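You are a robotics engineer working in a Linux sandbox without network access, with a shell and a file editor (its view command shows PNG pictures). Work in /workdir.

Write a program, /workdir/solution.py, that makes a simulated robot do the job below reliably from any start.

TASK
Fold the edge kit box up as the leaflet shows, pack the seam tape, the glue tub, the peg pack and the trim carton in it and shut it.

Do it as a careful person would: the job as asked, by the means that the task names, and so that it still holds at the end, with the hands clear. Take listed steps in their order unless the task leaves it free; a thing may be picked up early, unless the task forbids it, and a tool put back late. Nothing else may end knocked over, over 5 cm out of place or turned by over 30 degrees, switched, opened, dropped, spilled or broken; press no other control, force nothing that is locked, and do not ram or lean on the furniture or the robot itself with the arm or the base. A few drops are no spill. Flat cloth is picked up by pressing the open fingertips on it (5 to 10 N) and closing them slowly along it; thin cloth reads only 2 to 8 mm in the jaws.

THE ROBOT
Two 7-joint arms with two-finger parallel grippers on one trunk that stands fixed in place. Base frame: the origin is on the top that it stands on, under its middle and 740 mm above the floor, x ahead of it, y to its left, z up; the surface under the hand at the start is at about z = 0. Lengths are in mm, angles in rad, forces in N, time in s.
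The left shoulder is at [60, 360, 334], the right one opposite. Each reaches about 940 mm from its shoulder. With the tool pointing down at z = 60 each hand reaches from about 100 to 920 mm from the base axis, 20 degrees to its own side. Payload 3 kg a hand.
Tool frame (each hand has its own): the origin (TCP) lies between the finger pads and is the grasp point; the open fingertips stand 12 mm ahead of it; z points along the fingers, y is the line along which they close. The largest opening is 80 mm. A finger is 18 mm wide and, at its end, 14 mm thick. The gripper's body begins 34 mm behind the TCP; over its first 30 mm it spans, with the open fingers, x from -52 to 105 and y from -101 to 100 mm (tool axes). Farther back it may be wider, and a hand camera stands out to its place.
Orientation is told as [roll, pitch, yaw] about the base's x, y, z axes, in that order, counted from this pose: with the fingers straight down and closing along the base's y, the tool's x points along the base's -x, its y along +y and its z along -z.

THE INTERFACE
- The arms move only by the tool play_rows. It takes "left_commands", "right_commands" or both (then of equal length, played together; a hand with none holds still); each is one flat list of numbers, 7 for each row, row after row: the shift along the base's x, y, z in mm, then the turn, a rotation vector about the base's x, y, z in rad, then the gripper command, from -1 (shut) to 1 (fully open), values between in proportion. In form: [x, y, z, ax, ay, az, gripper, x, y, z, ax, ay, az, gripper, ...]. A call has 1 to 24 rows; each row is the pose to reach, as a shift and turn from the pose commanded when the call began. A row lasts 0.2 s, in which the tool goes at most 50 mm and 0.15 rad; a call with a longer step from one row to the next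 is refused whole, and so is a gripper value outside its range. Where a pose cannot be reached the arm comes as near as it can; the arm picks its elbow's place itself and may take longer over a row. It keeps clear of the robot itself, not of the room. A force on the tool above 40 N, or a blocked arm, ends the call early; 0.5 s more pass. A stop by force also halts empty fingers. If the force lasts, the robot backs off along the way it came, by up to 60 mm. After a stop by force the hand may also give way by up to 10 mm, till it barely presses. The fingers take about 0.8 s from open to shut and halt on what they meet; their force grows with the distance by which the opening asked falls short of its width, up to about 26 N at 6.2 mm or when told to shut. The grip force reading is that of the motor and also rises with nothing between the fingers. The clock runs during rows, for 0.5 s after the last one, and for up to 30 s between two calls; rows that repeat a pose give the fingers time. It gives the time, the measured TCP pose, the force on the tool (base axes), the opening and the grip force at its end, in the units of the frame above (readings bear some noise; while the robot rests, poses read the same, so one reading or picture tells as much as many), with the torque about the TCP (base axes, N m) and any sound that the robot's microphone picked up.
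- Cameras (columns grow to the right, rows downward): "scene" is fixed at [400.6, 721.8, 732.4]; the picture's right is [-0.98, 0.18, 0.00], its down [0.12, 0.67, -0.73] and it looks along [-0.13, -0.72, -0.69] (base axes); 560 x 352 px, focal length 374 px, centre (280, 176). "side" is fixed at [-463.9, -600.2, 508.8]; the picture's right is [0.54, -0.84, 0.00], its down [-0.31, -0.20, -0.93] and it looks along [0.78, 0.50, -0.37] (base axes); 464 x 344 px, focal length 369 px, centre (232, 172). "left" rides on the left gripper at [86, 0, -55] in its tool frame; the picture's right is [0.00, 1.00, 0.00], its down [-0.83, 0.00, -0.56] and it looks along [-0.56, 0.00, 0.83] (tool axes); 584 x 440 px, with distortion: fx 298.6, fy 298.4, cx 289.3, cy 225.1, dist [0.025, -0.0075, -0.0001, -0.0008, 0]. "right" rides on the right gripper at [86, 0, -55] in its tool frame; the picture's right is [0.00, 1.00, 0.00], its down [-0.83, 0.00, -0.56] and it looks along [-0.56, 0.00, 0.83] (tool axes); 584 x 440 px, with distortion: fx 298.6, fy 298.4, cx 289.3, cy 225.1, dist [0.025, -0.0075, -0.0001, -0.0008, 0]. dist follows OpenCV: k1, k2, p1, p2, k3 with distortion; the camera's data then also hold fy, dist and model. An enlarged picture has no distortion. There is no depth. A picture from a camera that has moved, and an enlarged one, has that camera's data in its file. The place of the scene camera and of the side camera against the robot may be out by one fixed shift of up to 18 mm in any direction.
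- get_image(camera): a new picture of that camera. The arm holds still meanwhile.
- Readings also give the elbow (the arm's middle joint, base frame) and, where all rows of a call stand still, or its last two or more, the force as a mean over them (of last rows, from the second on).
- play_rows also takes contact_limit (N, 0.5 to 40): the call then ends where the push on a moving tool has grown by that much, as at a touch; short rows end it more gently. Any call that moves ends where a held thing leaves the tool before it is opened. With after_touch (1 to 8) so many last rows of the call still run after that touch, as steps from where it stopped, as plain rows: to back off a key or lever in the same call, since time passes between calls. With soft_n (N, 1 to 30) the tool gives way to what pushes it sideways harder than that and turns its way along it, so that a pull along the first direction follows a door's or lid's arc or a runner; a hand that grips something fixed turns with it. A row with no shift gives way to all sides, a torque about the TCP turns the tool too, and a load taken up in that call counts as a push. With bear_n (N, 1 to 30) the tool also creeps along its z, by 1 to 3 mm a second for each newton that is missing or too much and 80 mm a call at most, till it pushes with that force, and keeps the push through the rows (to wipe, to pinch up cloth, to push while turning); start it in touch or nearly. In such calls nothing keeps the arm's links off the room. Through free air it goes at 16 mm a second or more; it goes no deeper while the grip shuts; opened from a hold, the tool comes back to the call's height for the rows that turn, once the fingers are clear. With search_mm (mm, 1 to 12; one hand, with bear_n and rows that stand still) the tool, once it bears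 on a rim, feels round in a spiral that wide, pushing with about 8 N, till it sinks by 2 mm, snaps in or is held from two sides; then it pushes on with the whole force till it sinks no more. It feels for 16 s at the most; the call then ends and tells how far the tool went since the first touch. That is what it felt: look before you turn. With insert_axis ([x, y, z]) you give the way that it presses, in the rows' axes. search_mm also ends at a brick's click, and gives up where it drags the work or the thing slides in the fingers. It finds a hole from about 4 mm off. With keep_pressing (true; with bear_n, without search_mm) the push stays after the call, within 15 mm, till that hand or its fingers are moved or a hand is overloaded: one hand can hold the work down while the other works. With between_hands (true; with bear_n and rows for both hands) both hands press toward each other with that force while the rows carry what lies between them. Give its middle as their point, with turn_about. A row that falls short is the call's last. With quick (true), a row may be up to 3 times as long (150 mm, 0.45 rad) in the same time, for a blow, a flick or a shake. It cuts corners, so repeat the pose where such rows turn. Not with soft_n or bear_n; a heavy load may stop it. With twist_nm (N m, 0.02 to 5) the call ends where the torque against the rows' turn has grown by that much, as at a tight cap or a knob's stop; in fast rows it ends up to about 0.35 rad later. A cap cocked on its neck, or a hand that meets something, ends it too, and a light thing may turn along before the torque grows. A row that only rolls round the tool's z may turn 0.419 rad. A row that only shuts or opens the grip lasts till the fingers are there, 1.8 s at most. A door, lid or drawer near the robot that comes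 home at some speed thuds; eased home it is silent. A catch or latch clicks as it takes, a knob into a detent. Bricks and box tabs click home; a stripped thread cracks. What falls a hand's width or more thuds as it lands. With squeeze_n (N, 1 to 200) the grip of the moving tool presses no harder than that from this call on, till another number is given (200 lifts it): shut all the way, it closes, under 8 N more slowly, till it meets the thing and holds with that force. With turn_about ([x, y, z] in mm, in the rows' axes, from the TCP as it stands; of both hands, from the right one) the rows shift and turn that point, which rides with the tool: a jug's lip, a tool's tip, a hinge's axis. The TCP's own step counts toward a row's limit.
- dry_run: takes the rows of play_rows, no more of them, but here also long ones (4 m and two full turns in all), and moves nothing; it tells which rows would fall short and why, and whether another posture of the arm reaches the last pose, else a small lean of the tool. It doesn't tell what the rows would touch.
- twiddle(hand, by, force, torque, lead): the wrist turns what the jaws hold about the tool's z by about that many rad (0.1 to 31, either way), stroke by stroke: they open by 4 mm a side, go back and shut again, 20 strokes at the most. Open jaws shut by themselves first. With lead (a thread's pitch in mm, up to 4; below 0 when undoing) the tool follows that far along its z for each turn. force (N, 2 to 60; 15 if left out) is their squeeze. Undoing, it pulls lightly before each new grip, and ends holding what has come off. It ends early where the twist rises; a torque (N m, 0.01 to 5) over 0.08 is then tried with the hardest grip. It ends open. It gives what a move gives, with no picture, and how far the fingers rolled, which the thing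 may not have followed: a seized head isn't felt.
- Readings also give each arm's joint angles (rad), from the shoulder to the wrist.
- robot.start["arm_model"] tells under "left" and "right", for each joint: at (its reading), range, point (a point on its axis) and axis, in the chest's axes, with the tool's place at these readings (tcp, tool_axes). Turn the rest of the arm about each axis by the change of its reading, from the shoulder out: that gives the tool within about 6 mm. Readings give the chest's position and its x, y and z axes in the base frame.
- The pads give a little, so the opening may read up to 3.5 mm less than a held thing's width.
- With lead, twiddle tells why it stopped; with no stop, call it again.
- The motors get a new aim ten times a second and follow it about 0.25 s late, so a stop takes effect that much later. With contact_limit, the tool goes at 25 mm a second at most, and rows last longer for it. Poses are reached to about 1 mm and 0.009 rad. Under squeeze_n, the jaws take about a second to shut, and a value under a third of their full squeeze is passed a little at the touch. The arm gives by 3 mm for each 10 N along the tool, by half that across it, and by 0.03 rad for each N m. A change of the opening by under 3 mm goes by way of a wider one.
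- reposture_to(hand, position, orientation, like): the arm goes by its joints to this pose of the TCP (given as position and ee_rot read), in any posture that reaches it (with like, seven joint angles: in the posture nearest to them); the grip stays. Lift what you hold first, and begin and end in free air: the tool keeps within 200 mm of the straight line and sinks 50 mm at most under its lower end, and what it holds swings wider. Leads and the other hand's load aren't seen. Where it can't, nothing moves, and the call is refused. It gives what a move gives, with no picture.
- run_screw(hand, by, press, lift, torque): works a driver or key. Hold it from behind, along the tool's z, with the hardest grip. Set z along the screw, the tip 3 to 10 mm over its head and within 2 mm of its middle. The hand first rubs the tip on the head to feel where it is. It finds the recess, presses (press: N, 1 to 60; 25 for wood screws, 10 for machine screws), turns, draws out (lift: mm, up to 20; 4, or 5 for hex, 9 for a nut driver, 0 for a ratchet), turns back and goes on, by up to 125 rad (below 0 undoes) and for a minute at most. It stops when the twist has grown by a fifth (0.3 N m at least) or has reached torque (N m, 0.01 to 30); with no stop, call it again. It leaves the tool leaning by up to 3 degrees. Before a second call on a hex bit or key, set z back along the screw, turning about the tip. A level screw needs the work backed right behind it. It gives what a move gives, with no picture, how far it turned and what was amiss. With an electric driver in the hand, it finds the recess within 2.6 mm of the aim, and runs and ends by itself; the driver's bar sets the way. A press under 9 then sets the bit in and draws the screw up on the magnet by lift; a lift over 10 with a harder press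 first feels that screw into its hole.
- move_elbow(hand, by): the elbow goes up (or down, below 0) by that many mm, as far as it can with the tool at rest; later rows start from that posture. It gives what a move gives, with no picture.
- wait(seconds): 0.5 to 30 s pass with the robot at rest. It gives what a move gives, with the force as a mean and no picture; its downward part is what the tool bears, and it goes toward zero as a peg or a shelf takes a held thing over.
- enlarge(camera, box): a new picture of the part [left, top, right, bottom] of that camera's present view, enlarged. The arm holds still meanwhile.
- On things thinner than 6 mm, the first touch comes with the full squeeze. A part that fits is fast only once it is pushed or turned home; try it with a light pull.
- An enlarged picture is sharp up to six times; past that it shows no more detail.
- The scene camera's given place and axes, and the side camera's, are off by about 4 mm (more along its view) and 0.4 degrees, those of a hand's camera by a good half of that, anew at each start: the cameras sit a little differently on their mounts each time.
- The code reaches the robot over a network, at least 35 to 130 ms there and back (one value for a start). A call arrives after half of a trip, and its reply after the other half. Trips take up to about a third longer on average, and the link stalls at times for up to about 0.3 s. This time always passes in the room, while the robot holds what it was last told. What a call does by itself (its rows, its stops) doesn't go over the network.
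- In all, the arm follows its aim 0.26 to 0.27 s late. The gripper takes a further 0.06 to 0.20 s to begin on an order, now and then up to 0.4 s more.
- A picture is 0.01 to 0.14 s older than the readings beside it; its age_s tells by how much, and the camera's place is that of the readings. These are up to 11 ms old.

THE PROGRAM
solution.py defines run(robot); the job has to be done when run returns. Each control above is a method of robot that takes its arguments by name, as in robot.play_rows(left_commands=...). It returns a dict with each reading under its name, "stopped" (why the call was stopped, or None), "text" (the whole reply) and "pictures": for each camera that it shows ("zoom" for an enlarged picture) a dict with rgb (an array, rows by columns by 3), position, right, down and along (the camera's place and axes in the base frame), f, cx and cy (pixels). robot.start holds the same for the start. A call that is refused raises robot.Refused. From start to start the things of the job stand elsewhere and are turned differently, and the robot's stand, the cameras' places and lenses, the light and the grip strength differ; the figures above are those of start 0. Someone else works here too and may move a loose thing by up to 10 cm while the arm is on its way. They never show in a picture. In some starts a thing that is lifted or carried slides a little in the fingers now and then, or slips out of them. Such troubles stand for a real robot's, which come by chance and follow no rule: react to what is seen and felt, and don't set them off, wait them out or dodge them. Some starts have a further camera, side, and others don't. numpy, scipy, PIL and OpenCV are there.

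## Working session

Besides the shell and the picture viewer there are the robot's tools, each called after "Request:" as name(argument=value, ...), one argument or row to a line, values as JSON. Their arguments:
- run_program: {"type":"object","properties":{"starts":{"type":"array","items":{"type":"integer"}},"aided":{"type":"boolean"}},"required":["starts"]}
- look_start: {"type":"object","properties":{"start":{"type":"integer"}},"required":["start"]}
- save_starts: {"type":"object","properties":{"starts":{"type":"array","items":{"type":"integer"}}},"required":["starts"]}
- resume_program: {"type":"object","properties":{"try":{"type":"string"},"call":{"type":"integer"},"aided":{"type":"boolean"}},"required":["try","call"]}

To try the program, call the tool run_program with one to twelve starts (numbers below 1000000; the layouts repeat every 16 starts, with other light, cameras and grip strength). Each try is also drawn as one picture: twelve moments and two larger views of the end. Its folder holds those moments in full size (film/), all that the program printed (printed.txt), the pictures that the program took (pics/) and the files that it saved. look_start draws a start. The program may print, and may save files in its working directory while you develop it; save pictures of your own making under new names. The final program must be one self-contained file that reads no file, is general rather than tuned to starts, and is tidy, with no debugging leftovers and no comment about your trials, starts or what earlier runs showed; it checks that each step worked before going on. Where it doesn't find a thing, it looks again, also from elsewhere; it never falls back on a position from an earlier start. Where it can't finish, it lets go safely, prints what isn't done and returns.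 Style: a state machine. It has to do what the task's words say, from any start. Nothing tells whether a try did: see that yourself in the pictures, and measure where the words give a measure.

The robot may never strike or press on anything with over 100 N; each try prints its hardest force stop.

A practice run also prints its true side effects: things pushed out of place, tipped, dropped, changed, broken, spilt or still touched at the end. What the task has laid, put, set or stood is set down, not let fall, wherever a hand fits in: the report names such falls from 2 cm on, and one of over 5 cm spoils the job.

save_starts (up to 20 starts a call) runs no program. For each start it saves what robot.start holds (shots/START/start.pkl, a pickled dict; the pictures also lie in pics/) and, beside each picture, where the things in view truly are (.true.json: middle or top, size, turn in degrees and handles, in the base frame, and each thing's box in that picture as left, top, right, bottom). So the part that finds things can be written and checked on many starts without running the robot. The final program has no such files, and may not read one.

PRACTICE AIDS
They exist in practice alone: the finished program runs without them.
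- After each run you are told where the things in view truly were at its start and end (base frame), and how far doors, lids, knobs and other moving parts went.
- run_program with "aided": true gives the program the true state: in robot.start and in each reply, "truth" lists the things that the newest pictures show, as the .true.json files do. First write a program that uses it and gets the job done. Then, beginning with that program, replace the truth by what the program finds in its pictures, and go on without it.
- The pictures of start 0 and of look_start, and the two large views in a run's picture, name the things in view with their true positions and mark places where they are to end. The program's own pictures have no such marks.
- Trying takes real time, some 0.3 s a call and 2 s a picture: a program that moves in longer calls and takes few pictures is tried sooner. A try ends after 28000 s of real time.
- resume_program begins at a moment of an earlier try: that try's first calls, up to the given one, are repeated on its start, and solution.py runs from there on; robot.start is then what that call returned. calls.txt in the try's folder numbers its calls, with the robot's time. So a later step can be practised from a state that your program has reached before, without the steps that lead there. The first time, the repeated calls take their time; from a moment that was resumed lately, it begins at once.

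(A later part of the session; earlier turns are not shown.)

```bash
cd /workdir; cat src/50_folding*
```

```text
# ---------------------------------------------------------------- folding

# The places of the box at which both hands reach what a step needs.
SIDE_AT = {'left': Frame(292, -25, 3), 'right': Frame(264, -48, 0)}
HALFWAY_AT = Frame(278, -150, 12)
EAR_AT = Frame(267, -52, 12)
FRONT_AT = Frame(273, -18, 27)
BACK_AT = Frame(278, -195, -6)
WING_AT = Frame(325, -100, 33)
PACK_AT = Frame(316, -60, -10)

SPRING_BACK = 0.58   # a crease comes to rest at this share of the angle that it was held at
SLOTS = (0, -75.2, 0)


class Rake:
    """Two open fingers side by side that lift a flat panel by its edge and fold it.

    In its frame the hinge runs along y and x points to the panel's edge. Finger 1 leads, on the side `lead`.
    """

    def __init__(self, frame, length, opening, lead, yaw=180):
        self.frame, self.length, self.opening, self.lead = frame, length, opening, lead
        self.upright = turn_z(yaw) @ TOOL_DOWN
        self.half = opening / 2 + FINGER_THICK

    def corner(self, finger):
        return self.upright.T @ (-FINGER_HALF, finger * self.lead * self.half, -TIP)

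    def pose(self, finger, p, yaw=0.0, roll=0.0, lean=0.0):
        R = turn_z(yaw * self.lead) @ turn((1, 0, 0), roll * self.lead) @ turn((0, 1, 0), lean) @ self.upright
        return self.frame.put(p, self.frame.Q @ R, self.opening, self.corner(finger))

    def where(self, finger, pose):
        return self.frame.local(pose.p + pose.R @ self.corner(finger))

    def against(self, angle, offset, most_lean):
        """The pose that holds the panel at that angle; the hinge lies `offset` farther out than was seen."""
        lean = np.interp(angle, (60, 138), (0, most_lean))
        overlap = np.interp(angle, (45, 85), (5, 10))
        edge = self.length * heading(angle) + CARD / 2 * heading(angle - 90)
        x, z = edge - overlap * heading(max(angle, 90 + lean) if angle > 90 + lean else 90 - lean)
        return self.pose(0, (x + offset, 0, z + CARD / 2), lean=lean)


def slot_grip(box, height, opening=None):
    return box.put(np.add(SLOTS, (0, 0, height)), box.tool(90, 35, 90), opening, FAR_EDGE)


def astride_front(box, y, z, opening, lean=0.0):
    """The right hand astride the front wall, with the tip of its inner pad at that y and z."""
    return box.put((46, y, z), box.tool(180, lean, -60), opening, (0, -opening / 2, TIP))


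def lid_point(wall, lid, along, flap=0.0, out=0.0):
    """y and z of a point on the outside of the lid, or of the flap if it lies `out` from the flap's hinge."""
    last = wall + lid + (flap if out else 0)
    return ((81.5, CARD / 2) + 49 * heading(wall) + along * heading(wall + lid) + out * heading(last)
            + CARD / 2 * heading(last - 90))


def from_behind(box, x, place, lean, opening):
    """The left hand behind the lid with its fingers side by side and their front edge at that y and z."""
    return box.put((x, *place), box.tool(-90, lean, 90), opening, FAR_EDGE)


class Folder:
    """The steps that fold and shut the box."""

    def __init__(self, arms, bench):
        self.arms, self.bench = arms, bench

    # -- holding and carrying

    def hold_down(self, hand, x, y, R):
        box = self.bench.box
        self.arms.move(hand, box.put((x, y, 30), R, 0), box.put((x, y, 15), R))
        if not self.arms.move(hand, box.put((x, y, -5), R), contact_limit=3, step=2):
            raise Trouble('the holding hand finds nothing to press on')
        self.arms.bear(hand, 25, 4, keep_pressing=True)

    def side_grip(self, box, hand, side, lean, height=24.0, opening=0.0):
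        y = -45 if hand == 'right' else 25
        return box.put((86.5 * SIDE[side], y, height), box.tool(90 * SIDE[hand], lean, -90 * SIDE[hand]), opening)

    def check_pinch(self, hand, what):
        if not 0.8 < self.arms.width(hand) < 5:
            raise Trouble(f'the {what} is not between the fingers')

    def hold_side(self, hand, side, lean):
        box, slant = self.bench.box, 25 * cos(self.bench.angle(side + ' side'))
        grip = self.side_grip(box, hand, side, lean)
        astride = moved(grip, box.Q[:, 0] * SIDE[side] * slant, 36)
        self.arms.travel(**{hand: raised(astride, 60)})
        self.arms.move(hand, astride, step=15)
        self.arms.move(hand, *[grip] * 5, squeeze_n=FULL_SQUEEZE)
        self.check_pinch(hand, side + ' side')

    def carry(self, hand, side, lean, goal):
        self.arms.move(hand, self.side_grip(goal, hand, side, lean, 24.5), step=11, spin=2.3, carrying=True)
        self.check_pinch(hand, side + ' side')
        self.bench.box = goal

    def let_go(self, hand):
        self.arms.stay(hand, 3, 32)

    def carry_blank(self, hand, goal):
        """Carry the flat blank with a fingertip's edge in each of its two slots."""
        arms, box = self.arms, self.bench.box
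        arms.travel(**{hand: slot_grip(box, 110, 80), OTHER[hand]: ASIDE[OTHER[hand]]})
        self.bench.glance()
        box = self.bench.box
        arms.settle(hand, slot_grip(box, 8), step=25)
        arms.move(hand, slot_grip(box, -3), contact_limit=3, step=1)
        arms.bear(hand, 4, 3)
        arms.stay(hand, 4, 0, squeeze_n=15)
        if not 52 < arms.width(hand) < 62:
            raise Trouble('the fingers missed the slots')
        slots = box.point(SLOTS) * (0, 2 / 3, 0) + goal.point(SLOTS) * (1, 1 / 3, 0)
        straightened = Frame(*slots[:2], goal.yaw).child(0, -SLOTS[1])
        arms.move(hand, slot_grip(box, 3), step=2)
        arms.move(hand, slot_grip(straightened, 3), slot_grip(goal, 3), step=10, spin=2.3, carrying=True)
        arms.move(hand, slot_grip(goal, 1), step=2)
        arms.stay(hand, 3, 80)
        self.bench.box = goal
        self.bench.look()

    def bring(self, goal):
        """See to it that the box stands at the goal."""
        def is_within(distance, angle):
            return np.linalg.norm(bench.box.o - goal.o) < distance and abs(bench.box.yaw - goal.yaw) < angle

        bench = self.bench
        if is_within(9, 2.5):
            return bench.box
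        if bench.angle('left side') < 60:
            if shoulder_room('right', slot_grip(bench.box, 110)) < -15:
                self.carry_blank('left', HALFWAY_AT)
            self.carry_blank('right', goal)
        else:
            if bench.angle('back wall') < 10:
                hand, side, leans = 'left', 'left', (15, 15)
                self.arms.travel(right=ASIDE['right'])
            elif bench.clearance(self.side_grip(bench.box, 'right', 'right', 18)) > -5:
                hand, side, leans = 'right', 'right', (18, 18)
            else:
                hand, side, leans = 'right', 'left', (20, 2)
            self.hold_side(hand, side, leans[0])
            self.carry(hand, side, leans[1], goal)
            self.let_go(hand)
            bench.look()
        if not is_within(15, 4):
            raise Trouble('the box did not come along')
        return bench.box

    # -- creasing a flat panel

    def lift_edge(self, hand, rake, lifts):
        """Bear against the panel's cut edge and take it up by friction, one finger after the other.

        `lifts` lists the angle, force and pace of each stage. Gives how much farther out the edge lay than was seen.
        """
        arms, out, length, y = self.arms, rake.frame.Q[:, 0], rake.length, rake.lead * rake.half
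        yaw, roll = math.degrees(2.7 / rake.half), math.degrees(2.3 / rake.half) - 0.5
        inward = (-out).tolist()
        arms.move(hand, rake.pose(1, (length + 6, y, 30), yaw), rake.pose(1, (length + 6, y, 7), yaw))
        arms.settle(hand, rake.pose(1, (length + 4, y, 1), yaw, -0.5), step=1.5)
        if not arms.shift(hand, -11 * out, step=0.8, contact_limit=2.5):
            raise Trouble('the finger finds no edge')
        arms.stay(hand, 5, bear_n=8, insert_axis=inward)
        spot = rake.where(1, arms.pose(hand)) + (0, 0, 4.5)
        arms.move(hand, rake.pose(1, spot, yaw, roll), rake.pose(1, spot, 0, roll),
                  step=1, spin=48 / rake.half, bear_n=8, insert_axis=inward)
        spot = rake.where(-1, arms.pose(hand))
        arms.move(hand, rake.pose(-1, spot, -yaw, roll), step=1, spin=54 / rake.half, bear_n=8, insert_axis=inward)
        angle = math.degrees(4.5 / length)
        for goal, force, pace in lifts:
            arc = [length * (heading(a) - heading(angle)) for a in np.linspace(angle, goal, 5)[1:]]
            arms.move(hand, *[moved(arms.aim[hand], x * out - z * DOWN) for x, z in arc],
                      step=pace, bear_n=force, insert_axis=inward)
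            angle = goal
            if force > 6.5 and arms.force(hand) @ out < 1.2:
                raise Trouble('the edge slipped off the finger')
        return rake.where(-1, arms.pose(hand))[0] - length * cos(angle - 2) - CARD / 2 * sin(angle)

    def crease(self, name, hand, rake, holder, top, lean, lifts=((14, 13, 1.2), (35, 13, 1.8))):
        """Fold a panel over to the angle `top` and let it spring back, while the other hand holds the box down."""
        arms, bench = self.arms, self.bench
        x, y, R = holder
        arms.travel(**{OTHER[hand]: bench.box.put((x, y, 85), R, 0), hand: rake.pose(0, (rake.length + 10, 0, 70))})
        self.hold_down(OTHER[hand], x, y, R)
        bench.hoped = {name: SPRING_BACK * top}
        if bench.angle(name) < 10:
            start, offset = 45, self.lift_edge(hand, rake, lifts)
        else:
            start, offset = bench.angle(name), 0.0
            arms.move(hand, rake.against(start, 12, lean), step=10)
        if arms.move(hand, *[rake.against(a, offset, lean) for a in np.linspace(start, top, 20)], step=5, contact_limit=16):
            raise Trouble(f'the {name} does not give way')
        arms.wait(5.5)
        arms.move(hand, *[rake.against(a, offset, lean) for a in np.linspace(top, 0.44 * top, 6)], step=8)
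        bench.look()

    def fold_side(self, side):
        box, s = self.bring(SIDE_AT[side]), SIDE[side]
        rake = Rake(box.child(86.5 * s, -12, 90 - 90 * s), 49, 54, -s, yaw=0)
        holder = (-45 * s, 35, box.tool(0, 10, 120) if s > 0 else box.tool(-180, 15, 50))
        self.crease(side + ' side', 'right', rake, holder, 140, 22, ((14, 11, 1.3), (35, 12, 2)))
        self.bench.expect(side + ' side', 68, 100)

    def fold_flap(self):
        """Left well short of square, the flap will spring against the front wall and keep the lid down."""
        box = self.bring(BACK_AT)
        self.crease('flap', 'left', Rake(box.child(0, 283.4, 90), 40, 80, 1), (3, 165, box.tool(93, 14, -118)), 95, 20)
        self.bench.expect('flap', 40, 75)
        self.bench.settled.add('flap')

    def fold_wing(self, side):
        box, s = self.bring(BACK_AT if side == 'left' else WING_AT), SIDE[side]
        rake = Rake(box.child(81.5 * s, 220, 90 - 90 * s), 40, 44, s)
        holder = (-45 * s, 164, box.tool(45, 10, -125) if s > 0 else box.tool(160, 7, 180))
        self.crease(side + ' wing', 'left', rake, holder, 156, 20 if s > 0 else 14)
        self.bench.expect(side + ' wing', 82, 102)
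        self.bench.settled.add(side + ' wing')

    # -- the ears

    def turn_ear(self, hand, side, top):
        """Sweep the ear at that hand's end of the side wall round to the angle `top` and let it spring back."""
        arms, box, sx, sy = self.arms, self.bench.box, SIDE[side], -SIDE[hand]

        def pose(angle, gap=0.0):
            along, normal = np.array([-sx * sin(angle), sy * cos(angle)]), np.array([sx * cos(angle), sy * sin(angle)])
            radius = np.interp(angle, (0, 60, 90), (40, 44, 48)) if angle <= 90 else np.interp(angle, (90, 130), (35.7, 40))
            x, y = (86.5 * sx, 78.5 * sy) + radius * along + (CARD / 2 + gap) * normal
            R = box.tool(-90 * sy, np.interp(angle, (0, 100), (0, 20)), 90 * sy)
            R = turn((0, 1, 0), np.interp(angle, (0, 70), (8, 0)) * (sx < 0)) @ R
            return box.put((x, y, 30), R, 45, (-FINGER_HALF, sx * sy * (22.5 + FINGER_THICK * (angle > 90)), TIP))

        arms.travel(**{hand: raised(pose(0, 17), 55)})
        arms.move(hand, pose(0, 17), step=20)
        self.bench.hoped[f'{side} {"back" if sy > 0 else "front"} ear'] = SPRING_BACK * top
        arms.move(hand, *[pose(a) for a in np.linspace(0, top, 30)], step=6)
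        arms.wait(4)
        arms.move(hand, *[pose(a) for a in np.linspace(top, 0.44 * top, 8)], step=10)
        arms.rise(100, [hand])

    def fold_front_ear(self, side):
        self.hold_side('left', side, 15)
        self.carry('left', side, 15, EAR_AT if side == 'right' else FRONT_AT)
        self.bench.glance()
        self.turn_ear('right', side, 140)
        self.let_go('left')
        self.bench.look()
        self.bench.expect(side + ' front ear', 60, 100)

    def fold_back_ears(self):
        self.hold_side('right', 'right', 15)
        self.carry('right', 'right', 15, BACK_AT)
        self.bench.glance()
        for side in HANDS:
            self.turn_ear('left', side, 156)
        self.let_go('right')
        self.bench.look()
        for side in HANDS:
            self.bench.expect(side + ' back ear', 60, 100)

    # -- the front wall

    def roll_front(self, box):
        """Raise the front wall over the ears with one finger and roll the inner wall over into the box."""
        def raising(angle):
            turned = np.interp(angle, (45, 90), (0, 1))
            clearance = FINGER_HALF * cos(90 * turned) + FINGER_THICK / 2 * sin(90 * turned)
            y = -81.5 - offset - 104.5 * cos(angle) - CARD / 2 * sin(angle) - clearance
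            z = CARD / 2 + 104.5 * sin(angle) - np.interp(angle, (30, 55), (5, 13))
            return box.put((46, y, z), box.tool(90 + 90 * turned, 10 * turned, -45), 80, (0, -40 - FINGER_THICK / 2, TIP))

        def rolling(angle):
            y, z = (-81.5 - offset, 50.5) + 7 * heading(90 - angle / 2) + 33 * heading(90 - angle) + 1.5 * heading(180 - angle)
            return box.put((46, y, z), box.tool(180, 10, -45), 80, (0, -40 - FINGER_THICK, TIP))

        arms, rake, holder = self.arms, Rake(box.child(0, -81.5, -90), 105.5, 80, -1), box.tool(-180, 15, 90)
        arms.travel(left=box.put((-35, 52, 95), holder, 0), right=rake.pose(0, (113, 0, 70)))
        self.hold_down('left', -35, 52, holder)
        offset = self.lift_edge('right', rake, ((8, 7, 1.5), (19, 6, 2.2), (30, 4.5, 2.5)))
        arms.move('right', *[raising(a) for a in range(35, 91, 5)], step=7)
        arms.move('right', *[rolling(a) for a in np.linspace(10, 88, 9)], step=4)
        arms.move('right', *[astride_front(box, -53 + 2 * u, 54 - 6 * u, 80 - 30 * u, 10) for u in np.linspace(0, 1, 7)[1:]],
                  step=1.5)
        arms.move('right', astride_front(box, -50, 38, 46, 6), step=2.5)
        arms.move('right', astride_front(box, -54, 24, 36), step=2.5)
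        arms.sync('left')
        arms.move('left', *[moved(arms.aim['left'], box.Q @ by) for by in ((0, 3, 20), (-15, 35, 45))], step=15)
        arms.move('right', astride_front(box, -50, 9, 36), step=2.5)

    def lock_front(self, box):
        """Pinch the inner wall against the outer one and press its tabs home into the slots."""
        arms = self.arms
        arms.move('right', astride_front(box, -58, 9, 26), step=2.5, squeeze_n=FULL_SQUEEZE)
        arms.stay('right', 3, 0)
        for _ in range(10):
            if arms.width('right') > 9.8:
                arms.wait(1.5)
        if not 6 < arms.width('right') < 11:
            raise Trouble('the inner wall does not close up to the front wall')
        arms.bear('right', 28, 12, squeeze_n=12)
        y = box.local(arms.tip('right'))[1] + 2
        arms.stay('right', 4, 28)
        arms.rise(80, ['right'])
        arms.move('right', *[box.put((30, y, z), box.tool(180), 0) for z in (68, 68, 68, 68, 60)], step=10)
        arms.move('right', box.put((30, y, 45), box.tool(180)), contact_limit=3, step=2)
        for force in (10, 20, 28):
            arms.bear('right', force, 6)
        if not 50 < arms.tip('right')[2] < 53:
            raise Trouble('the tabs are not in their slots')
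        arms.move('right', *[box.put((30, y - back, z), box.tool(180)) for back, z in ((0, 65), (60, 85))], step=20)
        arms.home(['right'])

    def fold_front(self):
        box = self.bring(FRONT_AT)
        self.bench.hoped = dict(TRAY)
        if self.bench.angle('front wall') < 15:
            self.roll_front(box)
        else:
            self.bench.expect('front wall', 80, 100)
            self.arms.travel(left=ASIDE['left'], right=astride_front(box, -58, 75, 40))
            self.arms.move('right', astride_front(box, -58, 12, 40), step=5)
        self.lock_front(box)
        self.bench.folds.update(TRAY)
        self.bench.settled |= set(TRAY)
        self.bench.look()

    # -- the back wall and the lid

    def lift_lid(self):
        """Take the lid up off the table by its right wing, so that a finger gets behind it."""
        def grip(wall, lid, tilt, opening=0.0, off=0.0):
            y, z = lid_point(wall, lid, 120) + (33.5 + off) * heading(wall + lid + 90)
            return box.put((81.5, y, z), box.tool(-90, tilt, -90), opening, (0, 0, 0))

        arms, box = self.arms, self.bring(WING_AT)
        self.hold_side('right', 'left', 23)
        arms.travel(left=grip(0, 0, 9, 32, 55))
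        arms.move('left', grip(0, 0, 9, 32), step=20)
        arms.stay('left', 5, 0, squeeze_n=14)
        self.check_pinch('left', 'wing')
        self.bench.hoped = {'back wall': 23.0, 'lid': 0.0}
        arms.move('left', *[grip(*stage) for stage in ((1, 6, 11), (4, 14, 14), (14, 20, 19))], step=6)
        arms.move('left', *[grip(*stage) for stage in ((28, 20, 22), (42, 20, 26), (54, 20, 30))], step=8)
        arms.wait(3)
        arms.move('left', *[grip(*stage) for stage in ((44, 16, 25), (32, 12, 18), (24, 8, 14))], step=8)
        self.let_go('left')
        arms.move('left', grip(24, 8, 14, 32, 60), step=20)
        self.let_go('right')
        self.bench.look()
        self.bench.expect('back wall', 12, 60)

    def raise_lid(self):
        """Push the lid from behind till the back wall stands upright. Gives the way by which the left hand came."""
        def at_rim(wall, lid):
            return from_behind(box, np.interp(wall + lid, (30, 66), (-38, -10)),
                               lid_point(wall, lid, 153) - 16 * heading(70), 20, 60)

        def on_back(wall, lid, along, lean):
            return from_behind(box, -10, lid_point(wall, lid, along), lean, 60)

        box, wall, lid = self.bench.box, self.bench.angle('back wall'), self.bench.angle('lid')
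        self.hold_side('right', 'right', 27)
        way = [at_rim(*stage) for stage in ((wall, lid), (31, 7), (40, 15), (48, 18)) if wall + lid <= sum(stage) < 70]
        way += [on_back(*stage) for stage in ((60, 20, 136, 22), (70, 22, 128, 22), (85, 22, 115, 22), (90, 25, 105, 24))
                if sum(stage[:2]) > wall + lid - 15]
        way.insert(0, moved(way[0], 25 * box.Q[:, 1]))
        self.arms.travel(left=moved(way[0], box.Q @ (0, 10, 90)))
        self.arms.move('left', way[0], step=25)
        self.arms.move('left', *way[1:], step=11)
        return way

    def raise_back_wall(self):
        self.bring(PACK_AT)
        way = self.raise_lid()
        self.bench.hoped = {'back wall': 40.0, 'lid': 10.0}
        self.arms.wait(3)
        self.arms.move('left', *way[-2::-1], step=14)
        self.arms.rise(220, ['left'])
        self.let_go('right')
        self.bench.look()
        self.bench.expect('back wall', 25, 95)

    def shut_lid(self):
        """Swing the lid over, steer its flap in behind the front wall and press the lid down."""
        def at_front(place):
            return box.put((35, *place), box.tool(90, 33, -68), 0, FAR_EDGE)

        def on_flap(lid, flap):
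            return at_front(lid_point(90, lid, 153, flap, 24))

        def on_lid(lid):
            return from_behind(box, -15, lid_point(90, lid, 94), 24, 50)

        def at_back(*place):
            return from_behind(box, -10, place, 22, 40)

        def on_top(y, z):
            return box.put((-15, y, z), box.tool(-90, 28, 90), 40)

        arms, bench, box = self.arms, self.bench, self.bring(PACK_AT)
        self.raise_lid()
        arms.move('left', on_lid(37), step=8)
        self.let_go('right')
        arms.move('right', box.put((86.5, -70, 72), box.tool(90, 28, -90)), at_front((-125, 110)), step=20)
        arms.move('left', on_lid(48), on_lid(58), on_lid(66), step=7)
        bench.folds.update({'back wall': 90.0, 'lid': 65.0})
        bench.glance()
        box, flap = bench.box, bench.angle('flap')
        arms.move('right', moved(on_flap(67, flap + 4), box.Q @ (0, -8, 14)), step=20)
        arms.move('right', on_flap(67, flap + 4), step=4)
        arms.move('left', moved(arms.aim['left'], box.Q @ (0, 10, 20)), at_back(95, 90), at_back(92, 36), step=20)
        arms.move('left', at_back(83.5, 36), step=4)
        bench.hoped = {'back wall': 88.0, 'lid': 92.0, 'flap': 87.0}
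        stages = ((69, 68), (70, 80), (70, 92), (70, 105), (74, 104), (77, 101))
        arms.move('right', *[on_flap(*stage) for stage in stages], step=2.5)
        arms.bear('right', 10, 4, keep_pressing=True)
        arms.move('left', at_back(100, 36), at_back(100, 100), on_top(18, 96), step=20)
        arms.move('left', on_top(12, 72), on_top(9, 56), step=3)
        arms.sync('right')
        arms.move('right', *[moved(arms.aim['right'], box.Q @ by) for by in ((0, -3, 6), (0, -50, 40))], step=6)
        arms.wait(3)
        arms.shift('left', -15 * DOWN, step=2)
        bench.look()
        if bench.angle('back wall') + bench.angle('lid') < 174:
            raise Trouble('the lid does not stay shut')
```

```bash
cd /workdir; cat src/60_packing*
```

```text
# ---------------------------------------------------------------- handling the items

WORK_AREA = ((40, 160), (100, -120), (183, -275), (360, -290), (392, -260), (445, -130), (440, 60), (390, 300))
PARKING = (350, -420, 0)
LANE = 365.0          # up to this x a hand may turn freely
GRIP_HEIGHT = 7.5     # of the fingertips over an item's foot
ITEM_SQUEEZE = 14
CARRY_HEIGHT = 32     # of an item's foot, which passes over the other items
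OVER_THE_WALL = 62
ACROSS = BASE.tool(90)
LEANS = (14, 22, 26, 30, 36, 42, 47, 52)
Held = namedtuple('Held', 'item size')


def in_lane(pose):
    return moved(pose, (min(0.0, LANE - pose.p[0]), 0, 0))


def hover(grip):
    """The pose from which the hand looks at an item."""
    return raised(backed_off(grip, 65), 45)


def descent(grip):
    """The pose from which the hand feels its way down to the grip."""
    return backed_off(raised(grip, 12), 16 / -grip.R[2, 2])


def in_work_area(item, place, margin):
    area = np.float32(WORK_AREA)
    return max(cv2.pointPolygonTest(area, (x, y), True) for x, y, _ in footprint(item, place)) > -margin


def span(item, place, R):
    """The item's size along the line on which the fingers close."""
    return item.length if abs(R[:, 1] @ place.Q[:, 0]) > 0.7 else item.width


def item_grip(item, place, R, foot=0.0):
    """The pose in which the open fingers stand round the item. A hand that leans far has to grip higher."""
    height = GRIP_HEIGHT + 4 + np.interp(math.degrees(math.acos(min(1.0, -R[2, 2]))), (40, 52), (0, 4))
    return place.put((0, 0, foot + height), R, min(80, span(item, place, R) + 16), (0, 0, TIP - 4))


def lifted(grip):
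    return kept_off('right', raised(grip, CARRY_HEIGHT), 5)


def haul(item, start, place):
    """The way on which the held item is carried, without being turned, to over that place."""
    return route('right', start, raised(item_grip(item, place, start.R), CARRY_HEIGHT, 0))


class Packer:
    """The steps in which the right hand moves the items: out of the way at first, and into the box later."""

    def __init__(self, arms, bench):
        self.arms, self.bench, self.held, self.packed = arms, bench, None, []

    # -- planning

    def others(self, item):
        return TABLE.draw(*(footprint(other, place) for other, place in self.bench.places.items() if other != item))

    def fixtures(self):
        """The mask of the box and of all that is not seen to be bare table, with a margin for what overhangs."""
        return TABLE.grow(TABLE.draw(*plates(self.bench.box, self.bench.folds)) | 1 - cv2.medianBlur(self.bench.bare, 5), 20)

    def open_spots(self, item, taken):
        """The places, off the mask `taken`, with room round them for the item and the fingers."""
        room = np.ones(((item.width + 56) // 8 * 2 + 1, (item.length + 20) // 8 * 2 + 1), np.uint8)
        spots = TABLE.places()[cv2.dilate(taken | self.fixtures(), room) == 0]
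        distance = np.linalg.norm(spots[:, :2] - SHOULDER['right'], axis=1)
        return spots[(distance > NEAREST_WRIST + 20) & (distance < 700) & (spots[:, 0] > 250)]

    def room(self, grip, space):
        """By how much the hand keeps off everything. `space` holds the distances from the low things on the table."""
        tips = [(0, side * (grip.opening / 2 + 6), TIP) for side in (-1, 1)]
        points = grip.p + np.vstack([HAND_POINTS, tips]) @ grip.R.T
        return min(*map(self.bench.clearance, (grip, raised(grip, CARRY_HEIGHT), hover(grip))),
                   *(TABLE.at(space, point) - 9 for point in points if point[2] < 30))

    def grips(self, item, place, leans=(0,)):
        """The grips that could take the item from that place, the best first. The wrist leans away from the camera."""
        space, options = TABLE.distances(self.others(item)), []
        lengthwise = item.length < 75 and leans[0] > 0
        for yaw in place.yaw + np.arange(0, 360, 15 if item.round else 90 if lengthwise else 180):
            for lean in leans:
                grip = item_grip(item, place, BASE.tool(yaw, lean, yaw))
                x, y, _ = wrist_place('right', grip)
                reach = shoulder_room('right', grip, raised(grip, CARRY_HEIGHT), hover(grip)) + lean / 2
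                if abs(wrap(yaw - math.degrees(math.atan2(y, x)) - 45)) < 150 and reach > 0:
                    gap = min(reach, self.room(grip, space))
                    effort = lean + span(item, place, grip.R) + 0.04 * abs(wrap(yaw - 90))
                    options += [(effort - 2 * min(gap, 10), grip)] * int(gap > 0)
        return [grip for _, grip in sorted(options, key=lambda option: option[0])]

    def parking_spot(self, item):
        spots = self.open_spots(item, TABLE.draw(WORK_AREA) | self.others(item))
        space = TABLE.distances(self.others(item))
        for x, y, _ in spots[np.argsort(np.linalg.norm(spots - PARKING, axis=1))]:
            place = Frame(x, y, 90)
            if not in_work_area(item, place, 24) and self.room(item_grip(item, place, ACROSS), space) > 8:
                return place
        raise Trouble(f'there is no room for the {item.name}')

    def handy_spot(self, item, R):
        """The nearest spot at which the hand, turned as R, can put the item, and the upright hand can take it."""
        origin, others = self.bench.places[item], self.others(item)
        spots, space = self.open_spots(item, TABLE.grow(others, 25)), TABLE.distances(others | 1 - self.bench.bare)
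        for x, y, _ in spots[np.argsort(np.linalg.norm(spots - origin.o, axis=1))][:3000:2]:
            place = Frame(x, y, origin.yaw)
            if self.room(item_grip(item, place, R), space) > 10 and self.grips(item, place):
                return place
        return None

    def is_parked(self, item):
        place = self.bench.places[item]
        return not in_work_area(item, place, 14) and bool(self.grips(item, place))

    def approach(self, grip):
        """The way to where the hand looks at the item before it takes it."""
        x = hover(grip).p[0]
        gate = moved(hover(grip), (np.clip(x, 240, LANE) - x, 0, 60))
        return route('right', self.arms.aim['right'], kept_off('right', gate, 15)) + [hover(grip)]

    def can_follow(self, grip, *path):
        """Whether the hand can go to the grip, lift the item and carry it along the path."""
        path = self.approach(grip) + [descent(grip), grip, lifted(grip), *path]
        return min(map(self.bench.clearance, self.arms.rows('right', path, 40, 15))) > 0 and self.arms.reaches('right', path)

    # -- taking and setting down

    def spot(self, item, foot=0.0):
        """Find the item in the hand's picture, about where it is thought to be. Tells whether it lay there."""
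        known = self.bench.places[item]
        score, place = fit_item(self.bench.view('right'), item, known, foot)
        if score < (0.5 if foot else 0.85):
            raise Trouble(f'the {item.name} is not where it was')
        place = Frame(*place.o[:2], known.yaw + (0 if item.round else wrap(place.yaw - known.yaw, 0, 180)))
        self.bench.places[item] = place
        return np.linalg.norm(place.o - known.o) < 15 and abs(place.yaw - known.yaw) < 15

    def holds(self):
        return bool(self.held) and -6 < self.arms.width('right') - self.held.size < 3

    def check_held(self):
        if not self.holds():
            raise Trouble(f'the {self.held.item.name} is not between the fingers')

    def take(self, item, grip):
        """Grip the item and lift it, unless it is found to lie elsewhere by now. Tells whether it is held."""
        arms, known = self.arms, self.bench.places[item]
        arms.move('right', *self.approach(grip))
        if not self.spot(item):
            self.withdraw()
            return False
        place = self.bench.places[item]
        grip = item_grip(item, place, turn_z(place.yaw - known.yaw) @ grip.R)
        arms.move('right', descent(grip))
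        if arms.move('right', grip, contact_limit=4, step=4) and arms.pose('right').p[2] > grip.p[2] + 3:
            raise Trouble(f'a finger came down on something beside the {item.name}')
        arms.stay('right', 2, 0, squeeze_n=ITEM_SQUEEZE)
        self.held = Held(item, span(item, place, grip.R))
        self.check_held()
        self.convey(lifted(grip), step=10)
        return True

    def convey(self, *path, step=25):
        self.arms.move('right', *[raised(pose, 0, 0) for pose in path], step=step, carrying=True)
        self.check_held()

    def lower(self, grip):
        """Lower the held item till it bears on something. Tells whether that was about at the pose `grip`."""
        if not self.arms.move('right', raised(grip, 8, 0), contact_limit=3, step=5):
            self.arms.move('right', raised(grip, -6, 0), contact_limit=2, step=1.5)
        return self.arms.pose('right').p[2] - grip.p[2] < 14

    def release(self, play):
        self.arms.stay('right', 3, min(80, self.held.size + play))
        self.held = None

    def withdraw(self):
        self.arms.move('right', kept_off('right', raised(in_lane(self.arms.aim['right']), 70), 10))

    def set_down(self, place, R, *path):
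        """Carry the held item along the path and put it at that place. Tells whether the table was free there."""
        item = self.held.item
        grip = item_grip(item, place, R)
        self.convey(*path, raised(grip, CARRY_HEIGHT))
        if not self.lower(grip):
            self.convey(raised(grip, CARRY_HEIGHT), step=10)
            self.bench.bare &= 1 - TABLE.draw(footprint(item, place))
            return False
        self.release(16)
        self.bench.places[item] = place
        self.arms.move('right', raised(grip, 30), hover(grip), step=20)
        self.spot(item)
        self.withdraw()
        return True

    def put_aside(self):
        """Set down whatever the hand still holds, where it is."""
        if self.holds():
            self.arms.sync('right')
            self.arms.shift('right', (self.arms.tip('right')[2] - GRIP_HEIGHT + 3) * DOWN, contact_limit=2.5, step=3)
            self.release(8)
        self.held = None

    # -- clearing the table

    def park(self):
        """Put the held item at a free spot outside the work area."""
        while self.held:
            place = self.parking_spot(self.held.item)
            start = in_lane(self.arms.aim['right'])
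            end = in_lane(raised(item_grip(self.held.item, place, ACROSS), CARRY_HEIGHT))
            self.set_down(place, ACROSS, start, *route('right', start, end))

    def fetch(self, item, grip, place):
        """Carry the item, without turning it, to a handier place."""
        if self.take(item, grip):
            while self.held and place:
                start, place = self.arms.aim['right'], Frame(*place.o[:2], self.bench.places[item].yaw)
                if not self.set_down(place, start.R, *haul(item, start, place)):
                    place = self.handy_spot(item, start.R)
            self.put_aside()
        self.arms.home(['right'])

    def get_at(self, items):
        """Take up one of the items or, if the upright hand can take none, fetch one with the hand leaning."""
        places = self.bench.places
        self.arms.travel(left=ASIDE['left'])
        for item in items:
            for grip in self.grips(item, places[item])[:8]:
                if self.can_follow(grip):
                    return self.take(item, grip)
        for item in sorted(items, key=lambda item: -places[item].o[0]):
            for grip in filter(self.can_follow, self.grips(item, places[item], LEANS)[:60]):
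                place = self.handy_spot(item, grip.R)
                if place and self.can_follow(grip, *haul(item, lifted(grip), place)):
                    return self.fetch(item, grip, place)
        raise Trouble('the hand does not get at the ' + ' or the '.join(item.name for item in items))

    def clear_table(self):
        for _ in range(4 * len(ITEMS)):
            in_the_way = [item for item in ITEMS if not self.is_parked(item)]
            if not in_the_way:
                return self.bench.look()
            self.get_at(in_the_way)
            self.park()
        raise Trouble('the table is not clear')

    # -- packing

    def slide(self, item, box):
        """Push the item along the floor with the shut fingers, which have no room to set it down by a wall."""
        def pusher(x, z):
            return box.put((x - math.copysign(item.width / 2 + FINGER_THICK, item.slide), item.berth[1], z), box.tool(90), 0)

        start = item.berth[0] - math.copysign(5, item.slide)
        self.arms.move('right', *[pusher(start, 42)] * 3, step=10)
        if self.arms.move('right', pusher(start, 11), contact_limit=3, step=5):
            raise Trouble(f'a finger came down on the {item.name}')
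        self.arms.move('right', pusher(item.berth[0] + item.slide, 11), contact_limit=4, step=4)
        self.arms.shift('right', -box.Q[:, 0] * math.copysign(3, item.slide), step=3)

    def check_packed(self, items):
        box = self.bench.box
        self.arms.rise(100, ['right'])
        self.arms.move('right', box.put((0, 0, 170), box.tool(90), 80))
        for item in items:
            self.spot(item, CARD)
            x, y, _ = box.local(footprint(item, self.bench.places[item])).T
            if np.abs(x).max() > 81 or y.min() < -70 or y.max() > 79:
                raise Trouble(f'the {item.name} is in the way of the lid')

    def pack(self, item):
        arms, box = self.arms, self.bench.box
        for _ in range(3):
            if not self.held:
                self.get_at([item])
        if not self.held:
            raise Trouble(f'the {item.name} does not come within reach')
        start = arms.aim['right']
        goal = item_grip(item, box.child(*item.berth, 90), box.tool(90), CARD)
        before = item_grip(item, box.child(60, -165, 90), box.tool(90), CARRY_HEIGHT)
        out = in_lane(moved(start, (0, min(0.0, before.p[1] - start.p[1]), 0)))
        self.convey(out, *route('right', out, before))
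        self.convey(raised(before, OVER_THE_WALL - CARRY_HEIGHT), raised(goal, OVER_THE_WALL - CARD), step=20)
        if not self.lower(goal):
            raise Trouble(f'the {item.name} came down on something')
        self.release(8)
        arms.move('right', raised(goal, 32, arms.aim['right'].opening), step=8)
        if item.slide:
            self.slide(item, box)
        self.bench.places[item] = box.child(item.berth[0] + item.slide, item.berth[1], 90)
        self.check_packed([item])
        self.packed.append(item)
        self.bench.look()
```

```bash
cd /workdir; cat src/20_vision*; cat R.py S.sh G.sh V.sh build.sh; ls tmp | head -100; ls | head -50
```

```text
# ---------------------------------------------------------------- vision

TABLE_BALANCE = np.array([0.74, 1.0, 1.13], np.float32)   # red, green and blue of the table in neutral light
TABLE_COLOUR = (202, 10, 0.17)                            # hue, its spread and the least saturation
CARD_COLOUR = (38, 16, 0.24)


def sample(image, uv, outside=0.0):
    """Bilinear look-up at the pixel places uv, an array of rows by columns by 2."""
    uv = (uv - 0.5).astype(np.float32)
    return cv2.remap(image, uv[..., 0], uv[..., 1], cv2.INTER_LINEAR, borderValue=(outside,) * 3)


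class View:
    """A hand camera's picture. `seat` is that camera's mounting error: a shift in mm, then a turn in degrees."""

    def __init__(self, picture, seat):
        self.seat = seat
        self.origin = np.array(picture['position'], float)
        self.axes = Rotation.from_matrix([picture[k] for k in ('right', 'down', 'along')]).as_matrix()
        self.focal = np.array([picture['f'], picture.get('fy', picture['f'])])
        self.centre = np.array([picture['cx'], picture['cy']])
        self.dist = picture.get('dist', np.zeros(5))
        rgb = cv2.GaussianBlur(picture['rgb'].astype(np.float32), (0, 0), 0.7)
        self.hsv = cv2.cvtColor(rgb / 255, cv2.COLOR_RGB2HSV)
        bluish = rgb[self.coloured(203, 35, 0.08) > 0] + 1
        if len(bluish) > 10000:
            rgb *= TABLE_BALANCE / np.median(bluish / bluish[:, 1:2], 0)
            self.hsv = cv2.cvtColor(rgb / 255, cv2.COLOR_RGB2HSV)
        self.warmth = rgb[..., 0] - rgb[..., 2]
        self.tint = self.warmth / (rgb.sum(2) + 30)
        self.table, self.card = self.coloured(*TABLE_COLOUR), self.coloured(*CARD_COLOUR)

    def coloured(self, hue, spread, saturation):
        near = np.abs(wrap(self.hsv[..., 0] - hue)) < spread
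        return (near & (self.hsv[..., 1] > saturation) & (self.hsv[..., 2] > 0.07)).astype(np.float32)

    def evidence(self, item):
        """1 where the picture has the item's colour, -1 where it has that of something else, otherwise 0."""
        own = self.coloured(*item.colour)
        others = [self.table] + [self.coloured(*other.colour) for other in ITEMS if other != item]
        if abs(item.colour[0] - CARD_COLOUR[0]) > CARD_COLOUR[1]:
            others.append(self.card)
        return np.where(own > 0, own, -np.max(others, 0))

    def project(self, points):
        q = ((points - self.origin) @ self.axes.T - self.seat[:3]) @ turn(self.seat[3:], 1.0)
        x, y = (np.clip(q[..., k] / np.maximum(q[..., 2], 1.0), -1.6, 1.6) for k in (0, 1))
        k1, k2, p1, p2, k3 = self.dist
        r2 = x * x + y * y
        gain = 1 + r2 * (k1 + r2 * (k2 + r2 * k3))
        bent = (x * gain + 2 * p1 * x * y + p2 * (r2 + 2 * x * x), y * gain + p1 * (r2 + 2 * y * y) + 2 * p2 * x * y)
        return np.stack(bent, -1) * self.focal + self.centre

    def silhouette(self, bodies, zoom=1):
        """The mask of convex bodies, each given by its corners."""
        mask = np.zeros(np.multiply(self.table.shape, zoom), np.uint8)
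        pixels = np.int32((self.project(np.vstack(bodies)) * zoom - 0.5) * 16)
        for corners in np.split(pixels, np.cumsum([len(body) for body in bodies])[:-1]):
            cv2.fillConvexPoly(mask, cv2.convexHull(corners), 1, shift=4)
        return mask

    def edges(self, box, folds, reach):
        """Seek the card's edge against the table within `reach` pixels of the box's expected outline.

        Gives the rim samples at which it is found, the normals there and the places found, and all rim samples
        at which it should show.
        """
        points, ways = rims(box, folds)
        uv = self.project(points)
        along = self.project(points + ways) - uv
        normal = along[:, ::-1] * (1, -1) / (np.linalg.norm(along, axis=1, keepdims=True) + 1e-9)
        mask = self.silhouette(plates(box, folds), zoom=4)
        steps = np.array([-4, -2, -0.5, 0.5, 2, 4])
        covered = sample(mask, 4 * (uv[:, None] + steps[:, None] * normal[:, None]), 1) > 0
        ahead = ~covered[:, 3:].any(1) & covered[:, :3].all(1)
        behind = ~covered[:, :3].any(1) & covered[:, 3:].all(1)
        normal[behind] *= -1
        index = np.flatnonzero(ahead | behind)
        if not len(index):
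            return index, normal[index], uv[index], index
        uv, normal = uv[index], normal[index]
        steps = np.arange(-reach - 3, reach + 3.1, 0.5)
        line = uv[:, None] + steps[:, None] * normal[:, None]
        warmth, tint = sample(self.warmth, line), sample(self.tint, line)
        table, card = sample(self.table, line), sample(self.card, line)
        drop = (warmth[:, 4:-8] - warmth[:, 8:-4]) * (card[:, :-12] > 0.5) * (tint[:, 12:] < -0.02)
        best, row = drop.argmax(1), np.arange(len(index))
        window = warmth[row[:, None], best[:, None] + np.arange(2, 11)]
        share = (window - window[:, -1:]) / np.maximum(window[:, :1] - window[:, -1:], 1e-3)
        offset = steps[best + 2] + 0.5 * np.clip(share, 0, 1).sum(1) - 0.25
        found = drop[row, best] > 8
        in_sight = (table + card)[:, [2 * reach, 2 * reach + 12]].min(1) > 0.5
        return index[found], normal[found], (uv + offset[:, None] * normal)[found], index[found | in_sight]


class Grid:
    """A level grid onto which pictures are laid, and in which outlines are sought."""

    def __init__(self, low, high, cell):
        self.low, self.cell = np.array(low, float), cell
        self.shape = tuple(np.round((high - self.low) / cell).astype(int) + 1)

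    def places(self, height=0.0):
        return np.dstack([np.stack(np.indices(self.shape), -1) * self.cell + self.low, np.full(self.shape, height)])

    def layers(self, views, pick, height=0.0):
        places = self.places(height)
        return np.array([sample(pick(view), view.project(places)) for view in views])

    def at(self, layer, point):
        return layer[tuple(np.clip(np.round((point[:2] - self.low) / self.cell), 0, np.subtract(self.shape, 1)).astype(int))]

    def draw(self, *outlines):
        mask = np.zeros(self.shape, np.uint8)
        for outline in outlines:
            cells = (np.asarray(outline)[:, :2] - self.low) / self.cell
            cv2.fillConvexPoly(mask, cv2.convexHull(np.int32(np.round(cells[:, ::-1] * 16))), 1, shift=4)
        return mask

    def distances(self, mask):
        return cv2.distanceTransform(1 - mask, cv2.DIST_L2, 5) * self.cell

    def grow(self, mask, margin):
        return np.uint8(self.distances(mask) <= margin)

    def match(self, evidence, outlines, yaws, band, hole=0.0, flank=(0.0, 0.0)):
        """The score and place at which the outlines cover the most evidence and the band round them the least.

        A round hole in the middle and the strip that a shift by `flank` sweeps count for neither.
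        """
        outlines = [np.asarray(outline)[:, :2] for outline in outlines]
        half = np.linalg.norm(np.vstack(outlines), axis=1).max() + band + np.linalg.norm(flank)
        half = np.full(2, math.ceil(half / self.cell) * self.cell)
        stamp, best = Grid(-half, half, self.cell), (-np.inf, None)
        for yaw in yaws:
            turned = [outline @ turn_z(yaw)[:2, :2].T for outline in outlines]
            top = stamp.draw(*turned) & (np.linalg.norm(stamp.places(), axis=2) >= hole / 2)
            whole = stamp.draw(*(np.vstack([outline, outline + flank]) for outline in turned))
            ring = stamp.grow(whole, band) - whole
            score = cv2.filter2D(evidence, -1, np.float32(top / top.sum() - ring / ring.sum()),
                                 borderType=cv2.BORDER_CONSTANT)
            if score.max() > best[0]:
                peak = np.unravel_index(score.argmax(), score.shape)
                best = (float(score.max()), Frame(*(self.low + np.multiply(peak, self.cell)), yaw))
        return best


TABLE = Grid((-120, -860), (720, 660), 4.0)
Fit = namedtuple('Fit', 'box folds matched share')


def search_item(views, item):
    """How well the item shows anywhere on the table, and its rough place."""
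    layers = TABLE.layers(views, lambda view: view.evidence(item), item.height)
    evidence = layers.sum(0) / (np.abs(layers).sum(0) + 0.3)
    return TABLE.match(evidence, [item.outline()], [0] if item.round else range(-90, 90, 10), 12, item.hole)


def fit_item(view, item, near, foot=0.0, reach=45.0):
    """How well the item shows about the given place, standing at the height `foot`, and its exact place."""
    grid = Grid(near.o[:2] - reach - 55, near.o[:2] + reach + 55, 1.0)
    evidence = grid.layers([view], lambda view: view.evidence(item), foot + item.height)[0]
    evidence += 0.3 * (1 - np.abs(evidence))
    flank = (view.origin - near.o)[:2] * item.height / (view.origin[2] - foot)
    score, place = grid.match(evidence, [item.outline()], [0] if item.round else range(-90, 90, 6), 6, item.hole, flank)
    if not item.round:
        score, place = grid.match(evidence, [item.outline()], place.yaw + np.arange(-4, 5), 6, item.hole, flank)
    return score, place


def bare_table(views, box, folds):
    """The mask of the table that is seen bare or lies under the box."""
    seen = np.uint8(TABLE.layers(views, lambda view: view.table).max(0) > 0.5)
    return seen | TABLE.grow(TABLE.draw(*plates(box, folds)), 12)


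def search_leaflet(bare):
    """The place of the leaflet, a tall tent that stands on the table and faces the robot."""
    return TABLE.match(1 - 2 * np.float32(bare), [LEAFLET], range(-24, 25, 3), 30)[1]


def search_box(views, folds):
    """The rough place at which the box's footprint best covers the card that is seen."""
    evidence = np.clip(TABLE.layers(views, lambda view: view.card - 2 * view.table).sum(0), -1, 1)
    return TABLE.match(evidence, plates(BASE, folds), range(-90, 91, 5), 24)[1]


def align_box(views, box, folds, free=()):
    """Move the box and its free folds, in ever smaller steps, till it covers the most card: cover, place, folds."""
    evidence = [view.card - view.table for view in views]

    def cover(x):
        bodies = plates(Frame(*x[:3]), {**folds, **dict(zip(free, x[3:]))})
        return sum(cv2.sumElems(layer * view.silhouette(bodies))[0] for view, layer in zip(views, evidence))

    x = np.array([*box.o[:2], box.yaw] + [folds.get(name, 0.0) for name in free])
    best = cover(x)
    for size in (12, 12, 6, 6, 3):
        for step in np.diag([size, size, size / 3] + [size / 2] * len(free)):
            for signed in (step, -step):
                for _ in range(5):
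                    score = cover(x + signed)
                    if score < best + 10:
                        break
                    x, best = x + signed, score
    return best, Frame(*x[:3]), {**folds, **dict(zip(free, x[3:]))}


def fit_box(views, box, folds, free=(), seats=(), reaches=(10, 6, 4, 3, 3)):
    """Fit the box's place, the free fold angles and the given camera seats to the card's outline."""
    def unpack(x):
        for k, seat in enumerate(seats):
            seat[:] = x[3 + len(free) + 6 * k:][:6]
        return Frame(*x[:3]), {**folds, **dict(zip(free, x[3:]))}

    def misses(x, seen):
        points = rims(*unpack(x))[0]
        return np.concatenate([((view.project(points[index]) - uv) * normal).sum(1)
                               for view, (index, normal, uv, _) in zip(views, seen)])

    prior = np.array([*box.o[:2], box.yaw] + [folds.get(name, 0.0) for name in free] + [0.0] * 6 * len(seats))
    spread = np.array([30, 30, 10] + [3] * len(free) + [1.5, 1.5, 3, 0.15, 0.15, 0.15] * len(seats))
    x = prior.copy()
    for reach in reaches:
        seen = [view.edges(*unpack(x), reach) for view in views]
        miss = misses(x, seen)
        slope = np.stack([(misses(x + step, seen) - miss) / 0.05 for step in 0.05 * np.eye(len(x))], 1)
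        change = np.zeros(len(x))
        for scale in np.geomspace(reach, reach / 4, 5):
            weighted = slope.T / (1 + ((miss + slope @ change) / scale) ** 2)
            change = -np.linalg.solve(weighted @ slope + np.diag(spread ** -2.0),
                                      weighted @ miss + (x - prior) / spread ** 2)
        x += change
    matched = int((np.abs(misses(x, seen)) < 1.5).sum())
    return Fit(*unpack(x), matched, matched / max(1, sum(len(s[3]) for s in seen)))


"""R.py RUN START 'state name' [occurrence] [extra override lines...] : build a dev program that resumes there"""
import sys,pickle,zlib,base64,subprocess
run,start,state=sys.argv[1:4]; k=int(sys.argv[4]) if len(sys.argv)>4 else 0
s=[x for x in pickle.load(open(f'/workdir/runs/{run}_start{start}/snaps.pkl','rb')) if x['state']==state][k]
open('/workdir/tmp/o2.py','w').write(f"TRIES = 2\nRESUME_ = {base64.b64encode(zlib.compress(pickle.dumps(s)))!r}\n"+'\n'.join(sys.argv[5:])+'\n')
subprocess.run(['/workdir/build.sh','dev','tmp/o2.py']); print('call',s['n'],'t',s['t'])
#!/bin/bash
# ./S.sh RUN : one line per start, and the troubles
for d in $(ls -d runs/$1_start* | sort -V); do echo "## ${d#runs/} $(tail -1 $d/log.txt | cut -c5-90)"; grep '^\*\*\*\|REFUSED' $d/log.txt | sed -e 's/\*\*\* TROUBLE in/  */' -e 's/(the readings are.*//' -e 's/; the commanded.*//' | cut -c1-${W:-170}; done
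#!/bin/bash
# ./G.sh run start [before] [after] [which] : context around troubles
grep -n -m ${5:-9} -B${3:-8} -A${4:-1} '^\*\*\*\|REFUSED' runs/$1_start$2/log.txt | sed -e 's/^[0-9]*[-:]//' -e 's/ F([-0-1]\{1,2\}\.[0-9],[-0-1]\{1,2\}\.[0-9],[-0-1]\{1,2\}\.[0-9])//g' | cut -c1-${W:-250}
#!/bin/bash
# ./V.sh RUN START 'from' 'to' : compact log
sed -n "/$3/,/${4:-=== END}/p" runs/$1_start$2/log.txt | grep -v "look:2\|hold_down:2\|lift_edge:\(8\|9\|12\|14\|17\)<\|dry \[\]" | sed -e 's/ F([-0-1]\{1,2\}\.[0-9],[-0-1]\{1,2\}\.[0-9],[-0-1]\{1,2\}\.[0-9])//g' -e 's/<[a-z_]*:[0-9]*//' -e 's/ t[0-9]* / /' -e 's/\.[0-9]\([,)]\)/\1/g' -e 's/ pic .*//' -e 's/ [LR]BE=90\/[0-9]*//g' | cut -c1-${W:-170}
#!/bin/bash
# ./build.sh            -> final program
# ./build.sh dev [file] -> with the logging wrapper (and a further file of overrides)
cd /workdir; cat src/[1-7]*.py > solution.py
if [ "$1" = dev ]; then cat dev.py $2 >> solution.py; fi
python3 -m py_compile solution.py && wc -l solution.py
a.png
a.txt
b.txt
c1.py
d1.py
d2.py
d3.py
dbg.py
e.py
ed1.py
ed2.py
ed3.py
ed4.py
f1.txt
f2.txt
fake_sol.py
fk
hand.png
leaf.png
log.txt
m1.py
o1.py
o1.txt
o2.py
o2.txt
o3.py
o4.py
o5.py
o6.py
o7.py
o8.py
ortho.png
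ov.png
ov.py
p1.py
pk.py
pk2.txt
pk3.py
s1.py
s2.py
scenes0.png
scenes1.png
sides.png
src_061
src_068
sub.py
sweep.py
t.py
top.txt
v.png
v.py
v1.py
v10.py
v2.py
v3.py
v4.py
v5.py
v6.py
v7.py
v9.py
G.sh
L.sh
L2.sh
Q.py
R.py
S.sh
V.sh
__pycache__
armsim.py
base.py
build.sh
dev.py
e.py
e1.py
e2.py
fake.py
fake2.py
fk.sh
kin.py
lib_img.py
mk.sh
mont.py
opt.py
pics
plan.py
runs
shots
solution.py
src
start0
steps.py
tmp
```

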